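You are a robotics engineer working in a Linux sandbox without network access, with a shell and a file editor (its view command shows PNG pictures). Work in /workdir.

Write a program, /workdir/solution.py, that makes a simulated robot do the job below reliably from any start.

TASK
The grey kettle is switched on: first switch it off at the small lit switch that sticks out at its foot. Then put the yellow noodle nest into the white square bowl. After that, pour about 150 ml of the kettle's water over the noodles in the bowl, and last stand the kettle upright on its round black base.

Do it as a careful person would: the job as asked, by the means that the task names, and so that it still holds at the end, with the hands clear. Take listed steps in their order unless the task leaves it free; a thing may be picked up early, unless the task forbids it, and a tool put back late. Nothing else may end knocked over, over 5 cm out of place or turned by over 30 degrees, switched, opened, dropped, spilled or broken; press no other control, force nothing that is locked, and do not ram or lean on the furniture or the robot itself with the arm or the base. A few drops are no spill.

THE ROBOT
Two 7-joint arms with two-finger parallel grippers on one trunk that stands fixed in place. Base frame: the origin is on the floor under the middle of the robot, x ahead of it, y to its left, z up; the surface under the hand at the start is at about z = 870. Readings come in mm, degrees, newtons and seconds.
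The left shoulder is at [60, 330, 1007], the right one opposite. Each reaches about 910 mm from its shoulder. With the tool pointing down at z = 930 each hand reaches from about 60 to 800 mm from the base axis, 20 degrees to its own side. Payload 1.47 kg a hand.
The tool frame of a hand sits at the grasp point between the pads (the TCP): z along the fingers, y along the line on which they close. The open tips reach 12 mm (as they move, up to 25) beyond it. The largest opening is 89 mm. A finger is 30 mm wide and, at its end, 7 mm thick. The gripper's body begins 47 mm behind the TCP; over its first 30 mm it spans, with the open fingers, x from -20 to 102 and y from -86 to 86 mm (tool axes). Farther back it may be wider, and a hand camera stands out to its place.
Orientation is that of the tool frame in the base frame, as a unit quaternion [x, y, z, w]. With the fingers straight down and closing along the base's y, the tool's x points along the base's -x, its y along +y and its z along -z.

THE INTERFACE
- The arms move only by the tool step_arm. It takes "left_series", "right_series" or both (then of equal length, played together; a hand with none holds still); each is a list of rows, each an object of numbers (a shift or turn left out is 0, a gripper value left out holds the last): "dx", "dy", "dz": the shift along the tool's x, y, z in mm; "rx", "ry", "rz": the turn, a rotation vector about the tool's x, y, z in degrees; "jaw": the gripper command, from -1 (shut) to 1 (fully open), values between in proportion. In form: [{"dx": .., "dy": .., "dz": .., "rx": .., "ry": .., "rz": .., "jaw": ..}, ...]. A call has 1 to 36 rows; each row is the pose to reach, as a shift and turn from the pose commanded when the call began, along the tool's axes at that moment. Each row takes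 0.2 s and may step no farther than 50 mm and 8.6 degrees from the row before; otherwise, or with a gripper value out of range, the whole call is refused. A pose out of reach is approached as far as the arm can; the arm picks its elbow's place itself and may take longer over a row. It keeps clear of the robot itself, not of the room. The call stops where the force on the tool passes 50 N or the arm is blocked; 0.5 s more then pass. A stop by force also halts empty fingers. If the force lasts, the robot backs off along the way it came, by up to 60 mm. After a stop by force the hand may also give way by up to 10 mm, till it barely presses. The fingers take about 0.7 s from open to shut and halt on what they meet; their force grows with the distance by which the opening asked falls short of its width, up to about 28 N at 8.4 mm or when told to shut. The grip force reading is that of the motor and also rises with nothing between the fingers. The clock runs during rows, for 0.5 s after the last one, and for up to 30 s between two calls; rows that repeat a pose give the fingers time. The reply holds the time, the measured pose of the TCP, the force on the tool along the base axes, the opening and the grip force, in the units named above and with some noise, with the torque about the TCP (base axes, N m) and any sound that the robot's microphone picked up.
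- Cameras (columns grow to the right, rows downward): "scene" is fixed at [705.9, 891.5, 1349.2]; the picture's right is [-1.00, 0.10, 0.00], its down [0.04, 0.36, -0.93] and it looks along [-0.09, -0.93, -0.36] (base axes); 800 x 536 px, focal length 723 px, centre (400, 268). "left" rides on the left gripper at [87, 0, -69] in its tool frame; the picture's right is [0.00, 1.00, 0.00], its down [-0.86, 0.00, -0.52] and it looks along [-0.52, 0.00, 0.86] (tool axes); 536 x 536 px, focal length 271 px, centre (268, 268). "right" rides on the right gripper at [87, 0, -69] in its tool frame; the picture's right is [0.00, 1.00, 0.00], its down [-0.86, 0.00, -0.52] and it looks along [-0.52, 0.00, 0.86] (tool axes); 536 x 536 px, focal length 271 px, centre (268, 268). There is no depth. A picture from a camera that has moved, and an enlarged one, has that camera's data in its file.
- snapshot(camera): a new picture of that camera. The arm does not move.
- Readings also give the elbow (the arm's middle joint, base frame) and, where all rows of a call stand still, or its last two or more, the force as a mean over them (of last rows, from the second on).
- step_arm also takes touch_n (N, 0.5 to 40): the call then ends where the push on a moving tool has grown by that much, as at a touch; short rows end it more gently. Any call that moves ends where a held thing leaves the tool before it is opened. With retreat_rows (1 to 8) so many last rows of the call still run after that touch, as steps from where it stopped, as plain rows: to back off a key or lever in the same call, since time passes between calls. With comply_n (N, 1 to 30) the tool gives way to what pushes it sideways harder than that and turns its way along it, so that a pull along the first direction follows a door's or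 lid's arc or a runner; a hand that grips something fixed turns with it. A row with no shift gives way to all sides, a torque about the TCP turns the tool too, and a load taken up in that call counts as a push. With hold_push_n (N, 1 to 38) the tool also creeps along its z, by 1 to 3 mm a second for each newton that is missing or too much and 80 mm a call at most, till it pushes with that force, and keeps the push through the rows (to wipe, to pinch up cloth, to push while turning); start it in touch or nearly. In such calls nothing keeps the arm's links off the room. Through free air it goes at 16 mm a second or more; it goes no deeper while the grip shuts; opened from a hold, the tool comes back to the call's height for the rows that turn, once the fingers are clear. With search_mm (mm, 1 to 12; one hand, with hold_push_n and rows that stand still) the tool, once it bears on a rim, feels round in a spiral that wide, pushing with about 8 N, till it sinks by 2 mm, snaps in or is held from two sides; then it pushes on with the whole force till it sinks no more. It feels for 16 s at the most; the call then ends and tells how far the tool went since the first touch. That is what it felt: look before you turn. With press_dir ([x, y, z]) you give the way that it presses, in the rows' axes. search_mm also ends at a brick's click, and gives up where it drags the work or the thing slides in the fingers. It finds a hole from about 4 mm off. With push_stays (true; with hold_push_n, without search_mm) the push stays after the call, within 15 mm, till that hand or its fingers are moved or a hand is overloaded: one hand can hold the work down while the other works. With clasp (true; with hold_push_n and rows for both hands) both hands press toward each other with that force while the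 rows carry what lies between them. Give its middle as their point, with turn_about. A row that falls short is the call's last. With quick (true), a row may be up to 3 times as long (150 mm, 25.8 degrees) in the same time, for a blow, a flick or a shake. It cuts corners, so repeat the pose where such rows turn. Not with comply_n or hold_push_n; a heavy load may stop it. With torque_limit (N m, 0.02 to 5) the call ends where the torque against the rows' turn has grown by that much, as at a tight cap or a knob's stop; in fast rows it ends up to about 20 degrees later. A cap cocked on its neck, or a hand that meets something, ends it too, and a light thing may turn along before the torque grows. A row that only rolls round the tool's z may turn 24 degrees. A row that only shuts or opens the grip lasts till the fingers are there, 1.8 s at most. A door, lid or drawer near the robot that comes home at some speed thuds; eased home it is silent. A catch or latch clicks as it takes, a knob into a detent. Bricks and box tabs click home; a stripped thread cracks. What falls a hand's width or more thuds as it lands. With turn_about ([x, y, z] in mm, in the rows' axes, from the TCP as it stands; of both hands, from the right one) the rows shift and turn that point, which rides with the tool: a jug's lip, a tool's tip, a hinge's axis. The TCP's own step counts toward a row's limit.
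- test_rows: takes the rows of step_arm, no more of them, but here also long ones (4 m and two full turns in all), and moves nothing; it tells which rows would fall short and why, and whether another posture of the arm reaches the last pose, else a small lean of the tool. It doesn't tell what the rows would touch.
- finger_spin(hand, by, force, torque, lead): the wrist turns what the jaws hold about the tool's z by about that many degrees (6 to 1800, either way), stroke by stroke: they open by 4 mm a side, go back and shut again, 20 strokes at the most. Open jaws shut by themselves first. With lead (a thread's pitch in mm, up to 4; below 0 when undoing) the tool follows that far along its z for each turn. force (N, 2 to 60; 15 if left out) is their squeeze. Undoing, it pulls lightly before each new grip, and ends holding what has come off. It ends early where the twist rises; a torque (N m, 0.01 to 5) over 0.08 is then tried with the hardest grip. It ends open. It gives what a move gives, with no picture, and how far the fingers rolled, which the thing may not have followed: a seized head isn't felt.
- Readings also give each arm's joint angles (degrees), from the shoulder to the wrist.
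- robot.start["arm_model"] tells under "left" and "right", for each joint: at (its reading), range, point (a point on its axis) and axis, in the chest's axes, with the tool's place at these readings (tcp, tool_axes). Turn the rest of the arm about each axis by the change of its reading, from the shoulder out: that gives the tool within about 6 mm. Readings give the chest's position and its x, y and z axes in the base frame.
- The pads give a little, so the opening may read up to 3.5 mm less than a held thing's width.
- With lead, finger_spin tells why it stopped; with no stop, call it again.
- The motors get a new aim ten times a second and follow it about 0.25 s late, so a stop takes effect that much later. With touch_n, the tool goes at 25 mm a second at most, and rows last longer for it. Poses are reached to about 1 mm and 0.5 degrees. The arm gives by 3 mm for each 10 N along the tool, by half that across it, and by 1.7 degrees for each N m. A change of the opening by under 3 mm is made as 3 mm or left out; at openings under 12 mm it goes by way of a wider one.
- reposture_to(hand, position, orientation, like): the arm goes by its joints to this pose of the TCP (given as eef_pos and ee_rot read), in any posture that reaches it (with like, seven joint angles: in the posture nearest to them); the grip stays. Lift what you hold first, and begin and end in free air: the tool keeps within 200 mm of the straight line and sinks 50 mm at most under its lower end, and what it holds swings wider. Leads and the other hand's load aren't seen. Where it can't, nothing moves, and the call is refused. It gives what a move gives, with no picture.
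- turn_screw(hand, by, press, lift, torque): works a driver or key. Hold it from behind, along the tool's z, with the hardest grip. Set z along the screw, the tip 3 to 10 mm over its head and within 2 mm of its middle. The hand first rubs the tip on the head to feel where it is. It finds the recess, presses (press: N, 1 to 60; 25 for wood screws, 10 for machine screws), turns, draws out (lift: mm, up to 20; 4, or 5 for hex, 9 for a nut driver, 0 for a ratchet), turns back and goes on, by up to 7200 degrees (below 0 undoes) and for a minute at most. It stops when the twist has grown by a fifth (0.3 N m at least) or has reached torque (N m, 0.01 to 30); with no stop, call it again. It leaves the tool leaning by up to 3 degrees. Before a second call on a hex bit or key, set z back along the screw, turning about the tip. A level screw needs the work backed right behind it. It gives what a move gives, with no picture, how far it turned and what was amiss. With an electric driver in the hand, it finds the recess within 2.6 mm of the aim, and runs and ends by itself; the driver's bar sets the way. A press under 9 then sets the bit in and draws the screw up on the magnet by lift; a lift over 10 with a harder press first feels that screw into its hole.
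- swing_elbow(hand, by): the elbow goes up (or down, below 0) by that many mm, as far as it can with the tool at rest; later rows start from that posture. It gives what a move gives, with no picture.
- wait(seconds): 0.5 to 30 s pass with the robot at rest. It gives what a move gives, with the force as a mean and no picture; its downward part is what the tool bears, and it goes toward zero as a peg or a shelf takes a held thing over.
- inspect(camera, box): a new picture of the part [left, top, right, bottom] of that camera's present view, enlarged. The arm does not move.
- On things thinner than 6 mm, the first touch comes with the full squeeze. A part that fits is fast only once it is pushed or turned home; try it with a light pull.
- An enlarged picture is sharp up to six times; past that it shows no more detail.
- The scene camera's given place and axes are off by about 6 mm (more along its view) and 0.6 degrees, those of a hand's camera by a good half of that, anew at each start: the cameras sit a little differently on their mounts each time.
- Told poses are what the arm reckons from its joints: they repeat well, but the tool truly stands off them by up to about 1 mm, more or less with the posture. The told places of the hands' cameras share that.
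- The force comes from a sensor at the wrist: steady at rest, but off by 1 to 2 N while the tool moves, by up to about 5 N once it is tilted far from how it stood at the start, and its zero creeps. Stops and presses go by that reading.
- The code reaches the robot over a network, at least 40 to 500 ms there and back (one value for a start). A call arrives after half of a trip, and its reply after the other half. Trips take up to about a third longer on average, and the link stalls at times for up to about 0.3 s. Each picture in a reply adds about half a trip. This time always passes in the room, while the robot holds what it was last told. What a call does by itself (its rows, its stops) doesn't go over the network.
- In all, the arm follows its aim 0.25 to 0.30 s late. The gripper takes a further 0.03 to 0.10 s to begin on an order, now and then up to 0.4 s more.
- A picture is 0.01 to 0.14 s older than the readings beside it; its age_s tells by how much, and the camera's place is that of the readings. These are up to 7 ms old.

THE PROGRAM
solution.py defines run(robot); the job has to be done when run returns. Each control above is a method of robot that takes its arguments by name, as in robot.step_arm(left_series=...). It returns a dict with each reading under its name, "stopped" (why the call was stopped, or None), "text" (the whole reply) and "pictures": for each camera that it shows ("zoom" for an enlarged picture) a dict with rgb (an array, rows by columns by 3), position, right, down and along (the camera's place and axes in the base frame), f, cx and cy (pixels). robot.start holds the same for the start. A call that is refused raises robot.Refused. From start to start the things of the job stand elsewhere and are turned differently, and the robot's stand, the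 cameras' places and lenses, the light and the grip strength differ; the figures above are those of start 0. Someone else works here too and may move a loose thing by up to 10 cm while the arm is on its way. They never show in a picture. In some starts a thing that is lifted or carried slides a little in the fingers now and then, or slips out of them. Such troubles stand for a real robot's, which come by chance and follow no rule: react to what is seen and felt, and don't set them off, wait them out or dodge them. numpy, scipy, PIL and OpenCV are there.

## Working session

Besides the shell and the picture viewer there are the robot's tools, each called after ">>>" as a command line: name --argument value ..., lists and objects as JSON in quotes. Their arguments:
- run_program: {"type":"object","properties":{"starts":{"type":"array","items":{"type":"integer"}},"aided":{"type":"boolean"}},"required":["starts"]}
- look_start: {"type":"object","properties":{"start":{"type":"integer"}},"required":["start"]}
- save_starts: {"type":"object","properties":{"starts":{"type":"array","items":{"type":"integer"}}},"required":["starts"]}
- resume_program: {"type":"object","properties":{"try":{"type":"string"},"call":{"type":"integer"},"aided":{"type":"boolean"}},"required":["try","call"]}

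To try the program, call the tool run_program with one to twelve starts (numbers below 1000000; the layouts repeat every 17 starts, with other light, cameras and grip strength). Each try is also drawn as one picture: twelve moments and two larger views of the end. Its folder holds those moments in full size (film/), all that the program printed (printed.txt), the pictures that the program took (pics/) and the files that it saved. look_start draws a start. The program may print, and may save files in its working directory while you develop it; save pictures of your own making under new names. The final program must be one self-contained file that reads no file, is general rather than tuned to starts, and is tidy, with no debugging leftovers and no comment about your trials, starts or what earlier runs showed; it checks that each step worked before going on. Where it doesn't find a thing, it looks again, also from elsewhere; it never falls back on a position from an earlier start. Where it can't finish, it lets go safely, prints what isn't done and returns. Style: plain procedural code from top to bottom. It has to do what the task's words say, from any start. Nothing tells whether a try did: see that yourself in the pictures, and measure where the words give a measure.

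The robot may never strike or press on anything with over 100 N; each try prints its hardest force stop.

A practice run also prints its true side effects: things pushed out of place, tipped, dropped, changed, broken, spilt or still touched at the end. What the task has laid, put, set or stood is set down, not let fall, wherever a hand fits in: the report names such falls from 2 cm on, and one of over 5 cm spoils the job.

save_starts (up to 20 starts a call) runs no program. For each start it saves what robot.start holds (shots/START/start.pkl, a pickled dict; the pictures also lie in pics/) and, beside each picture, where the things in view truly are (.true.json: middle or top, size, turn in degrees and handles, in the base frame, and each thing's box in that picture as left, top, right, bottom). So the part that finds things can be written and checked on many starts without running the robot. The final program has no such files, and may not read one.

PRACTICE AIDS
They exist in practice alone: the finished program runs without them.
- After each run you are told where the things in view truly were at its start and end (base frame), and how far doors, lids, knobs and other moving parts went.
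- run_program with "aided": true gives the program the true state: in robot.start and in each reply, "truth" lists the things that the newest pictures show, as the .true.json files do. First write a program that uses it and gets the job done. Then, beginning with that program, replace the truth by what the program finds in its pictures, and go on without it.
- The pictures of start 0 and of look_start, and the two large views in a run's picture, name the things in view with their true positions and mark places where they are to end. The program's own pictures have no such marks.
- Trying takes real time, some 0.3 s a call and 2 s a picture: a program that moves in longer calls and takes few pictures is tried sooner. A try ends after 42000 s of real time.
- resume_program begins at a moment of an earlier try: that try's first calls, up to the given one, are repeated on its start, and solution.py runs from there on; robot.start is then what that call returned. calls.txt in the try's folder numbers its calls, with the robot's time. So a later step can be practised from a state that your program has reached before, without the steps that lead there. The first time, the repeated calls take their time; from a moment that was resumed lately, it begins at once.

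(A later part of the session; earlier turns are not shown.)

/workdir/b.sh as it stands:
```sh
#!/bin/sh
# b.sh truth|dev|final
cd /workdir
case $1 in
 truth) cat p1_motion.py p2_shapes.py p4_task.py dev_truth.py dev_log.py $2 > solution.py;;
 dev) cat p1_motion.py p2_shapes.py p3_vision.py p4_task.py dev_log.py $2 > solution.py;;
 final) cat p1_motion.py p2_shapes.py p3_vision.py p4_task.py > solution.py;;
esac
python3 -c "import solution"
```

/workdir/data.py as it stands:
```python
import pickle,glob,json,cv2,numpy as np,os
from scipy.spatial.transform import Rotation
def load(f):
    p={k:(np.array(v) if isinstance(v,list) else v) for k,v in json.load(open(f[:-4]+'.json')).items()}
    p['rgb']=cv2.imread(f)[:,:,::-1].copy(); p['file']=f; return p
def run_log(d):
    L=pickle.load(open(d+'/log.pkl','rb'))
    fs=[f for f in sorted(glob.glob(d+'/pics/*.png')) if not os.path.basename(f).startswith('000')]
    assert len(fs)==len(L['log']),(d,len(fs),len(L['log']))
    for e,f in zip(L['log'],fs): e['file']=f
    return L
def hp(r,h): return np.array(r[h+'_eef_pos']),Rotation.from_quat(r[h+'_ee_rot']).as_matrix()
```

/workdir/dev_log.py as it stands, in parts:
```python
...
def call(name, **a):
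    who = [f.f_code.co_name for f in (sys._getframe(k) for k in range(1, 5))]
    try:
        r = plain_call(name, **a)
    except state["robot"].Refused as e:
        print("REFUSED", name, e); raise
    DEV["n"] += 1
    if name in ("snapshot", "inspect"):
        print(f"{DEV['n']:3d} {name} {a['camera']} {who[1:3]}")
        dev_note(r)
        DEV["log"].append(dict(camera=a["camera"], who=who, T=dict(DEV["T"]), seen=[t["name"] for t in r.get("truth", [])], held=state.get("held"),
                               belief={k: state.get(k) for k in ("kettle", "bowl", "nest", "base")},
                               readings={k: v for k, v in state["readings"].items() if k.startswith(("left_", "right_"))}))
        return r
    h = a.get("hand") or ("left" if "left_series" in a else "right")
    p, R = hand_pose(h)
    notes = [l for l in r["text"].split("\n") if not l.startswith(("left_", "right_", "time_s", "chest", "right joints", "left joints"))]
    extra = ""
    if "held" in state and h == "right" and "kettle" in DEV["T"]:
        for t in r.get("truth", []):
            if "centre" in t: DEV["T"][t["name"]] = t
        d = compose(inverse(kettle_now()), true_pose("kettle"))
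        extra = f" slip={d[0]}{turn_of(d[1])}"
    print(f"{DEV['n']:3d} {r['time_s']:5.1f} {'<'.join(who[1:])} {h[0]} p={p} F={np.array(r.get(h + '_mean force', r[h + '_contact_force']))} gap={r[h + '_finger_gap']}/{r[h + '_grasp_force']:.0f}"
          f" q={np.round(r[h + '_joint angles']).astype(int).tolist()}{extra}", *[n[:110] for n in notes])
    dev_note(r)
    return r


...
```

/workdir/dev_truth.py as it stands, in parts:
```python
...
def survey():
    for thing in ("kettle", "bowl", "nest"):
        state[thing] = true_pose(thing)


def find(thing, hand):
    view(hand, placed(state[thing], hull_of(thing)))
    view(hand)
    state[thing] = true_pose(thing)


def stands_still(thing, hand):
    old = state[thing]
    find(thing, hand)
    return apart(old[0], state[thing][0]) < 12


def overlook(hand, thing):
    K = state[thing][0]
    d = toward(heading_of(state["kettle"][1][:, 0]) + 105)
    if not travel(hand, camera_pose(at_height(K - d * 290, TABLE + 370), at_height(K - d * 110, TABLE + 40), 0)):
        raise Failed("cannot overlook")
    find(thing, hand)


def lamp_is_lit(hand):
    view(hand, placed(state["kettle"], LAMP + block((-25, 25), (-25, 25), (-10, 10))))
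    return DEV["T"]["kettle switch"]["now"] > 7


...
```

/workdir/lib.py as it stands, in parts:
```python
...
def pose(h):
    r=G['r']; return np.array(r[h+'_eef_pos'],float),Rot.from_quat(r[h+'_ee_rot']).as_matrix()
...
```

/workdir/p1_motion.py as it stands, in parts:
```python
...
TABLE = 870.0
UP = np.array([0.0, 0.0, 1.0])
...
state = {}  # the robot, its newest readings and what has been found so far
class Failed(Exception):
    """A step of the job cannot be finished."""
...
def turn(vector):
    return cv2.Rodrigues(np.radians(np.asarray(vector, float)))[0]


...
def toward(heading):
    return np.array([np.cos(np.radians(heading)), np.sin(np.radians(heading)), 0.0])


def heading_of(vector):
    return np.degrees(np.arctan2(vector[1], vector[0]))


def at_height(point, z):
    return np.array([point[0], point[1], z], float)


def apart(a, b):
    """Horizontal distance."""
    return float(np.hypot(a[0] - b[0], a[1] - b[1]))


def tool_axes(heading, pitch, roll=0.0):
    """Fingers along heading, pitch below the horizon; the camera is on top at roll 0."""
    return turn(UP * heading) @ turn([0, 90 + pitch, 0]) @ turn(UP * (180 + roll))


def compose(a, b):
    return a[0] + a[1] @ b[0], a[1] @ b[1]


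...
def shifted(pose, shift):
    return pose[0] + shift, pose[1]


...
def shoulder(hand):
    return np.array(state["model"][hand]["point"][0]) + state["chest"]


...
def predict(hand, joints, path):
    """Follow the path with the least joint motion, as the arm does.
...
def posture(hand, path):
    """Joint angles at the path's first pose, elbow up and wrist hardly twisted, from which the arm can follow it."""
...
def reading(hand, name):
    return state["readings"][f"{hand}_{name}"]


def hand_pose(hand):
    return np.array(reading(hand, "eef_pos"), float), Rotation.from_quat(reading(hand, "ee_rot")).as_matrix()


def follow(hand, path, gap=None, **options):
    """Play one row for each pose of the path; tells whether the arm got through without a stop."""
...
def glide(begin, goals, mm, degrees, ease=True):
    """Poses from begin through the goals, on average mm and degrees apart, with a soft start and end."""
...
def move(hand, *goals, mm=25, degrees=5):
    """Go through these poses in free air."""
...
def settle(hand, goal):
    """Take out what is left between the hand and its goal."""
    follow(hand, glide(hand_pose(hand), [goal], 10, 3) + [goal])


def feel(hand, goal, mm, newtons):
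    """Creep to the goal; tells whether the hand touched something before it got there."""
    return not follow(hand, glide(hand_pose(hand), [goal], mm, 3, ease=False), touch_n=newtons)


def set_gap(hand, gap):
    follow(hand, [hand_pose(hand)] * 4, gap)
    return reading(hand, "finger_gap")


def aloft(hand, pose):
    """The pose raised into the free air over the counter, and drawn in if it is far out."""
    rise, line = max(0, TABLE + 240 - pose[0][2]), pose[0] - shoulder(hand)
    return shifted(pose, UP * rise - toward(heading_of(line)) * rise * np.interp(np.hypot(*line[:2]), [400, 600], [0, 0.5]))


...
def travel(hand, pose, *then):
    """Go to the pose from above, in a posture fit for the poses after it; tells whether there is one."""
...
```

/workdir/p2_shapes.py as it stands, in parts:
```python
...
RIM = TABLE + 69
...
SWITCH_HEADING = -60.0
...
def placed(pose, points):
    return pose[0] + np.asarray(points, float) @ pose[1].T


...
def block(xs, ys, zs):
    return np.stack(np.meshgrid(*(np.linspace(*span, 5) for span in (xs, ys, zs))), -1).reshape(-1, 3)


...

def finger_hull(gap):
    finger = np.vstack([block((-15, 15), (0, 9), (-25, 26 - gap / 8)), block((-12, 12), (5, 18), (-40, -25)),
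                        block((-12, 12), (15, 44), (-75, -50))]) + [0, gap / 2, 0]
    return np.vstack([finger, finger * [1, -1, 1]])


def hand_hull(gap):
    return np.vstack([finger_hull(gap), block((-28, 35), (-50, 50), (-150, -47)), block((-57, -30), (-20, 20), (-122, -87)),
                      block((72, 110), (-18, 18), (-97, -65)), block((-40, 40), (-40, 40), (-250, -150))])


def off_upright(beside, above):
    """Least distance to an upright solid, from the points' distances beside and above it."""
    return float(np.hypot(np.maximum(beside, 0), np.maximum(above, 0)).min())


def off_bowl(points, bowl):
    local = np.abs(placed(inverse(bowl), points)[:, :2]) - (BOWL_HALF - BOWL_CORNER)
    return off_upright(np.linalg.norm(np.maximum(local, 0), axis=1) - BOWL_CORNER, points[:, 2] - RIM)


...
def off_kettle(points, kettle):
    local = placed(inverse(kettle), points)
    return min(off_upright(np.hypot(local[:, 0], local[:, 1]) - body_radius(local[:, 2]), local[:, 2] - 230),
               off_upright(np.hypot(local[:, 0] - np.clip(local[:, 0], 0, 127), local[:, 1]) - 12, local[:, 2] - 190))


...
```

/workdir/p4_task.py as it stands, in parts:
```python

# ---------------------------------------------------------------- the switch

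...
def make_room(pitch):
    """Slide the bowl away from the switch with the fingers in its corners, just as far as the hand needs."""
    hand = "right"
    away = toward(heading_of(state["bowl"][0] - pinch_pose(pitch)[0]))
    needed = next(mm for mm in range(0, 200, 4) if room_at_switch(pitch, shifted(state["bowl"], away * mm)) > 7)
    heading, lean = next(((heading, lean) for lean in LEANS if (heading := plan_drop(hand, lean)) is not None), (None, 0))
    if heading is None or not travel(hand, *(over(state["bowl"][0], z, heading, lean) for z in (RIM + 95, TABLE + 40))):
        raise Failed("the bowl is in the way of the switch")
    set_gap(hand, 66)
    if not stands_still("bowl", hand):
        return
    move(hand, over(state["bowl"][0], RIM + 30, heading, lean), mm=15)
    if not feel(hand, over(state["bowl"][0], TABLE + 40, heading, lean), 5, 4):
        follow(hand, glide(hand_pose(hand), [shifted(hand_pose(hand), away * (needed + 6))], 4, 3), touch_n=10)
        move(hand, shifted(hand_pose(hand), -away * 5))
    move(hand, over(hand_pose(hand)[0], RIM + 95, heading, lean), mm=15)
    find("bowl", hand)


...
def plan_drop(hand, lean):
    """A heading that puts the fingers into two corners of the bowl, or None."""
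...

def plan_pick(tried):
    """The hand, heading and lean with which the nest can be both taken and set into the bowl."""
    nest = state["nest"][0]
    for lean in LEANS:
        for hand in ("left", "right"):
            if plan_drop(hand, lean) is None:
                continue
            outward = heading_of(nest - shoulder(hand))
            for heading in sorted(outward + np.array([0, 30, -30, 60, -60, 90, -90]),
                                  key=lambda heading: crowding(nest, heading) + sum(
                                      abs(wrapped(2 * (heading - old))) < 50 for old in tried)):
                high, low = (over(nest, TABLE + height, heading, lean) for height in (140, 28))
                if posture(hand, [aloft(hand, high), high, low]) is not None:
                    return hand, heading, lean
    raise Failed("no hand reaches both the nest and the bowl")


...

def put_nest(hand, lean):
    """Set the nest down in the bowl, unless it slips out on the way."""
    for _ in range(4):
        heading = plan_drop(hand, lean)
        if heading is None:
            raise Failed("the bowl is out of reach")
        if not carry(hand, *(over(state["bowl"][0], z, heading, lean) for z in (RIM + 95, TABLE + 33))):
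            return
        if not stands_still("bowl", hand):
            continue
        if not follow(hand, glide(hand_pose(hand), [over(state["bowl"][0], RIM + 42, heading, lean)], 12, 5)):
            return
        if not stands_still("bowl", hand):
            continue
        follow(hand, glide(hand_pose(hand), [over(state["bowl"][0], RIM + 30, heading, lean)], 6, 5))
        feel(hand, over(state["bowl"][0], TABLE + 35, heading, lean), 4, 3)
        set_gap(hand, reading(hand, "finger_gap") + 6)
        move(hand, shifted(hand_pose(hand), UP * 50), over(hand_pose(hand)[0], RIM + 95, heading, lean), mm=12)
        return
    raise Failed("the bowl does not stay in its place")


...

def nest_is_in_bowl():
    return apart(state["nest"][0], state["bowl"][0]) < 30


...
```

View /workdir/pics/m.png

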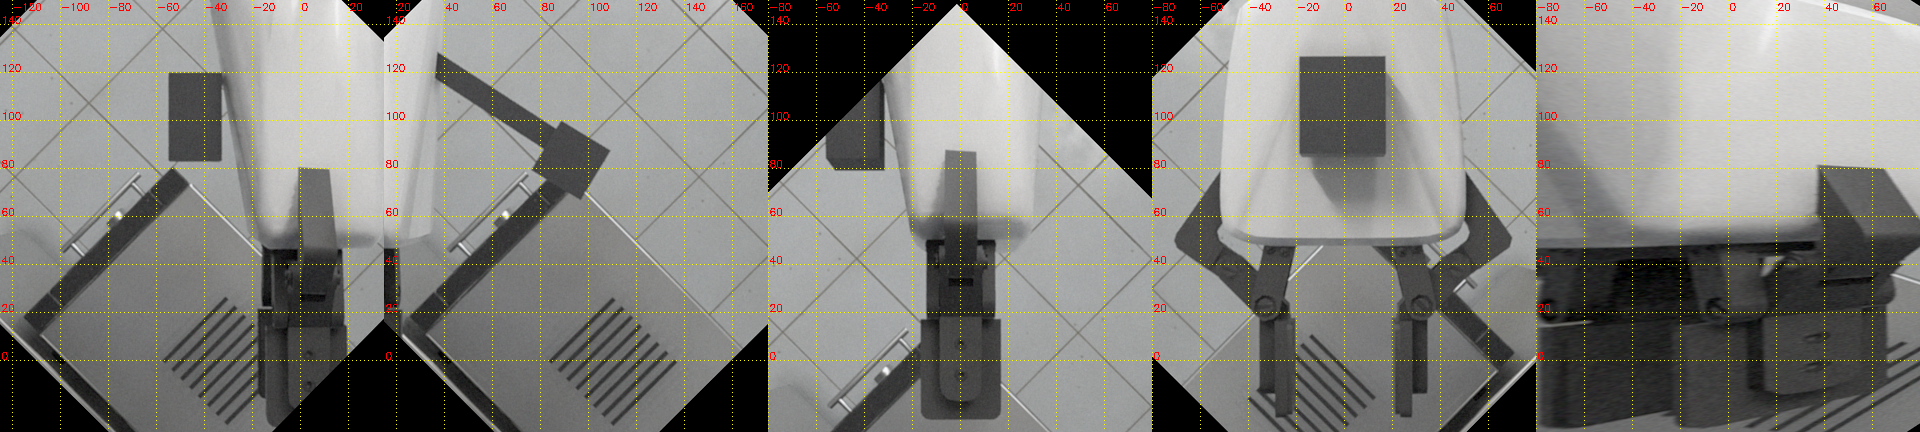

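```bash
cd /workdir
python3 - <<'E'
s=open('p2_shapes.py').read()
old=s[s.index('def finger_hull'):s.index('def off_upright')]
new='''def finger_hull(gap):
    finger = np.vstack([block((-16, 16), (0, 14), (-25, 27 - gap / 8)), block((-14, 14), (0, 30), (-45, -25)),
                        block((-8, 8), (15, 47), (-75, -42))]) + [0, gap / 2, 0]
    return np.vstack([finger, finger * [1, -1, 1]])


def hand_hull(gap):
    body = [block((-22, 32), (-50, 50), (-85, -47)), block((-36, 36), (-50, 50), (-150, -110)),
            block((-54, -32), (-18, 18), (-119, -81)), block((-40, 40), (-40, 40), (-250, -150))]
    return np.vstack([finger_hull(gap), block((77, 105), (-15, 15), (-98, -68)), *body])


'''
s=s.replace(old,new); open('p2_shapes.py','w').write(s)

s=open('p4_task.py').read()
old=s[s.index('# ---------------------------------------------------------------- the switch'):s.index('def plan_pick(')]
new='''# ---------------------------------------------------------------- into the bowl

LEANS = (0, 8, 16, 24)  # of a hand that points down, where it would not reach upright


def over(point, z, heading, lean):
    return at_height(point, z), tool_axes(heading, 90 - lean)


def wrapped(angle):
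    return (angle + 180) % 360 - 180


def plan_entry(hand, lean):
    """A heading that puts the fingers into two corners of the bowl, or None."""
    bowl = state["bowl"]
    outward = heading_of(bowl[0] - shoulder(hand))
    corners = heading_of(bowl[1][:, 0]) + 45 + 90 * np.arange(4)
    for heading in sorted(corners, key=lambda heading: abs(wrapped(heading - outward)))[:3]:
        high, low = (over(bowl[0], z, heading, lean) for z in (RIM + 95, TABLE + 33))
        if (off_kettle(placed(low, hand_hull(66)), state["kettle"]) > 15
                and posture(hand, [aloft(hand, high), high, low]) is not None):
            return heading
    return None


def enter_bowl(hand, lean):
    """Lower the fingers, with what they hold, into the bowl; tells whether they got there with it."""
    width = reading(hand, "finger_gap")
    for _ in range(5):
        heading = plan_entry(hand, lean)
        if heading is None:
            return False
        high, low = (over(state["bowl"][0], z, heading, lean) for z in (RIM + 95, TABLE + 33))
        if not carry(hand, high, low) or reading(hand, "finger_gap") < width - 1.5:
            return False
        if not stands_still("bowl", hand):
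            continue
        if not follow(hand, glide(hand_pose(hand), [over(state["bowl"][0], RIM + 42, heading, lean)], 12, 5)):
            return False
        if not stands_still("bowl", hand):
            continue
        settle(hand, over(state["bowl"][0], RIM + 34, heading, lean))
        feel(hand, over(state["bowl"][0], TABLE + 35, heading, lean), 4, 3)
        if hand_pose(hand)[0][2] < TABLE + 48:
            return True
        leave_bowl(hand)
        find("bowl", hand)
    raise Failed("the fingers do not get into the bowl")


def leave_bowl(hand):
    here = hand_pose(hand)
    follow(hand, glide(here, [(at_height(here[0], RIM + 95), here[1])], 12, 5))


def carry(hand, goal, *then):
    """Go to a goal above the things on the counter; tells whether nothing was lost on the way."""
    if (apart(hand_pose(hand)[0], goal[0]) < 120
            and predict(hand, reading(hand, "joint angles"), [goal, *then]) is not None):
        return follow(hand, glide(hand_pose(hand), [shifted(hand_pose(hand), UP * 10), goal], 15, 5))
    try:
        return travel(hand, goal, *then)
    except Failed:
        return False


# ---------------------------------------------------------------- the switch

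SWITCH_GAP, SWITCH_PITCH, SWITCH_TRAVEL = 42, 43, 13


def pinch_pose(turned=0.0, lead=0.0):
    """The fingers on both sides of the switch's paddle, turned with it about its pivot and twisted on by lead."""
    pivot, spin = np.array([-73.0, 0.0, 22.0]), turn([0, turned, 0])
    grip = pivot + spin @ (np.array([-112.0, 0.0, 12.0]) - pivot), tool_axes(0, SWITCH_PITCH + turned + lead)
    return compose(compose(state["kettle"], (np.zeros(3), turn(UP * (SWITCH_HEADING + 180)))), backed(grip, 17))


def backed(pose, mm):
    return pose[0] - pose[1][:, 2] * mm, pose[1]


def room_at_switch(bowl):
    return off_bowl(np.vstack([placed(backed(pinch_pose(), mm), hand_hull(SWITCH_GAP)) for mm in (0, 10, 20)]), bowl)


def make_room():
    """Slide the bowl away from the switch with the fingers in its corners, just as far as the hand needs."""
    hand = "right"
    lean = next((lean for lean in LEANS if plan_entry(hand, lean) is not None), None)
    if lean is None:
        raise Failed("the bowl is in the way of the switch")
    set_gap(hand, 66)
    if enter_bowl(hand, lean):
        behind = heading_of(state["kettle"][1][:, 0]) + SWITCH_HEADING
        shifts = [toward(behind + side) * mm for mm in range(0, 200, 4) for side in (0, -25, 25, -50)]
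        shift = next(shift for shift in shifts if room_at_switch(shifted(state["bowl"], shift)) > 14)
        inside = shifted(hand_pose(hand), UP * 3)
        follow(hand, glide(inside, [shifted(inside, shift)], 4, 3), touch_n=10)
        leave_bowl(hand)
    find("bowl", hand)


def flip_switch(hand):
    """Pinch the paddle and twist it up; lifting it alone would tip the kettle."""
    wide = shifted(backed(pinch_pose(), 110), UP * 40)
    if not travel(hand, wide, pinch_pose(), pinch_pose(SWITCH_TRAVEL)):
        raise Failed("the switch is out of reach")
    set_gap(hand, SWITCH_GAP)
    if not stands_still("kettle", hand) or not stands_still("bowl", hand):
        return
    move(hand, backed(pinch_pose(), 55))
    if not stands_still("kettle", hand):
        return
    if not feel(hand, pinch_pose(), 5, 4) and set_gap(hand, 0) > 20:
        for turned in range(1, SWITCH_TRAVEL + 1, 2):
            follow(hand, [pinch_pose(turned, min(3, 1 + turned))] * 2)
            if "click" in state["readings"]["text"]:
                break
    set_gap(hand, SWITCH_GAP)
    move(hand, backed(hand_pose(hand), 50), wide, mm=15)


def switch_off():
    for _ in range(8):
        overlook("right", "kettle")
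        if not lamp_is_lit("right"):
            return
        if room_at_switch(state["bowl"]) < 7:
            make_room()
        else:
            flip_switch("right")
    raise Failed("the kettle's lamp stays lit")


# ---------------------------------------------------------------- the nest

'''
s=s.replace(old,new)
old=s[s.index('def put_nest('):s.index('def nest_is_in_bowl')]
s=s.replace(old,'')
s=s.replace('plan_drop(','plan_entry(')
s=s.replace('''            put_nest(hand, lean)
''','''            if enter_bowl(hand, lean):
                set_gap(hand, reading(hand, "finger_gap") + 6)
                leave_bowl(hand)
''')
open('p4_task.py','w').write(s)
s=open('dev_log.py').read()
s=s.replace(''' gap={r[''',''' T={np.round(np.array(r[h + '_torque']) * 100).astype(int)} gap={r[''').replace('''f" q={np.round(r[h + '_joint angles']).astype(int).tolist()}{extra}"''','''f" q={','.join(str(round(v)) for v in r[h + '_joint angles'])}{extra}"''')
open('dev_log.py','w').write(s)
E
cat > x2.py <<'E'


def plain_run(robot):
    state.update(robot=robot, readings=robot.start, model=robot.start["arm_model"], chest=np.array(robot.start["chest position"]))
    survey()
    switch_off()
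E
./b.sh truth; python3 mock.py 0 2 3 5 7 8 15 16 2>&1 | cut -c1-200; ./b.sh truth x2.py
```

```text
ne 215, in swing
    reply = call("reposture_to", hand=hand, position=pose[0].tolist(), like=joints.tolist(),
                 orientation=Rotation.from_matrix(pose[1]).as_quat().tolist())
  File "/workdir/solution.py", line 872, in call
    print(f"{DEV['n']:3d} {r['time_s']:5.1f} {'<'.join(who[1:])} {h[0]} p={p} F={np.array(r.get(h + '_mean force', r[h + '_contact_force']))} T={np.round(np.array(r[h + '_torque']) * 100).astype(int)}
                                                                                                                                                                   ~^^^^^^^^^^^^^^^
KeyError: 'right_torque'

0 t 3 calls 1 [] ['cpu 0.1']
ne 215, in swing
    reply = call("reposture_to", hand=hand, position=pose[0].tolist(), like=joints.tolist(),
                 orientation=Rotation.from_matrix(pose[1]).as_quat().tolist())
  File "/workdir/solution.py", line 872, in call
    print(f"{DEV['n']:3d} {r['time_s']:5.1f} {'<'.join(who[1:])} {h[0]} p={p} F={np.array(r.get(h + '_mean force', r[h + '_contact_force']))} T={np.round(np.array(r[h + '_torque']) * 100).astype(int)}
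                                                                                                                                                                   ~^^^^^^^^^^^^^^^
KeyError: 'right_torque'

2 t 3 calls 1 [] ['cpu 0.1']
ne 215, in swing
    reply = call("reposture_to", hand=hand, position=pose[0].tolist(), like=joints.tolist(),
                 orientation=Rotation.from_matrix(pose[1]).as_quat().tolist())
  File "/workdir/solution.py", line 872, in call
    print(f"{DEV['n']:3d} {r['time_s']:5.1f} {'<'.join(who[1:])} {h[0]} p={p} F={np.array(r.get(h + '_mean force', r[h + '_contact_force']))} T={np.round(np.array(r[h + '_torque']) * 100).astype(int)}
                                                                                                                                                                   ~^^^^^^^^^^^^^^^
KeyError: 'right_torque'

3 t 3 calls 1 [] ['cpu 0.1']
ne 215, in swing
    reply = call("reposture_to", hand=hand, position=pose[0].tolist(), like=joints.tolist(),
                 orientation=Rotation.from_matrix(pose[1]).as_quat().tolist())
  File "/workdir/solution.py", line 872, in call
    print(f"{DEV['n']:3d} {r['time_s']:5.1f} {'<'.join(who[1:])} {h[0]} p={p} F={np.array(r.get(h + '_mean force', r[h + '_contact_force']))} T={np.round(np.array(r[h + '_torque']) * 100).astype(int)}
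                                                                                                                                                                   ~^^^^^^^^^^^^^^^
KeyError: 'right_torque'

5 t 3 calls 1 [] ['cpu 0.1']
ne 215, in swing
    reply = call("reposture_to", hand=hand, position=pose[0].tolist(), like=joints.tolist(),
                 orientation=Rotation.from_matrix(pose[1]).as_quat().tolist())
  File "/workdir/solution.py", line 872, in call
    print(f"{DEV['n']:3d} {r['time_s']:5.1f} {'<'.join(who[1:])} {h[0]} p={p} F={np.array(r.get(h + '_mean force', r[h + '_contact_force']))} T={np.round(np.array(r[h + '_torque']) * 100).astype(int)}
                                                                                                                                                                   ~^^^^^^^^^^^^^^^
KeyError: 'right_torque'

7 t 3 calls 1 [] ['cpu 0.2']
ne 215, in swing
    reply = call("reposture_to", hand=hand, position=pose[0].tolist(), like=joints.tolist(),
                 orientation=Rotation.from_matrix(pose[1]).as_quat().tolist())
  File "/workdir/solution.py", line 872, in call
    print(f"{DEV['n']:3d} {r['time_s']:5.1f} {'<'.join(who[1:])} {h[0]} p={p} F={np.array(r.get(h + '_mean force', r[h + '_contact_force']))} T={np.round(np.array(r[h + '_torque']) * 100).astype(int)}
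                                                                                                                                                                   ~^^^^^^^^^^^^^^^
KeyError: 'right_torque'

8 t 3 calls 1 [] ['cpu 0.1']
ne 215, in swing
    reply = call("reposture_to", hand=hand, position=pose[0].tolist(), like=joints.tolist(),
                 orientation=Rotation.from_matrix(pose[1]).as_quat().tolist())
  File "/workdir/solution.py", line 872, in call
    print(f"{DEV['n']:3d} {r['time_s']:5.1f} {'<'.join(who[1:])} {h[0]} p={p} F={np.array(r.get(h + '_mean force', r[h + '_contact_force']))} T={np.round(np.array(r[h + '_torque']) * 100).astype(int)}
                                                                                                                                                                   ~^^^^^^^^^^^^^^^
KeyError: 'right_torque'

15 t 3 calls 1 [] ['cpu 0.1']
ne 215, in swing
    reply = call("reposture_to", hand=hand, position=pose[0].tolist(), like=joints.tolist(),
                 orientation=Rotation.from_matrix(pose[1]).as_quat().tolist())
  File "/workdir/solution.py", line 872, in call
    print(f"{DEV['n']:3d} {r['time_s']:5.1f} {'<'.join(who[1:])} {h[0]} p={p} F={np.array(r.get(h + '_mean force', r[h + '_contact_force']))} T={np.round(np.array(r[h + '_torque']) * 100).astype(int)}
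                                                                                                                                                                   ~^^^^^^^^^^^^^^^
KeyError: 'right_torque'

16 t 3 calls 1 [] ['cpu 0.2']
```

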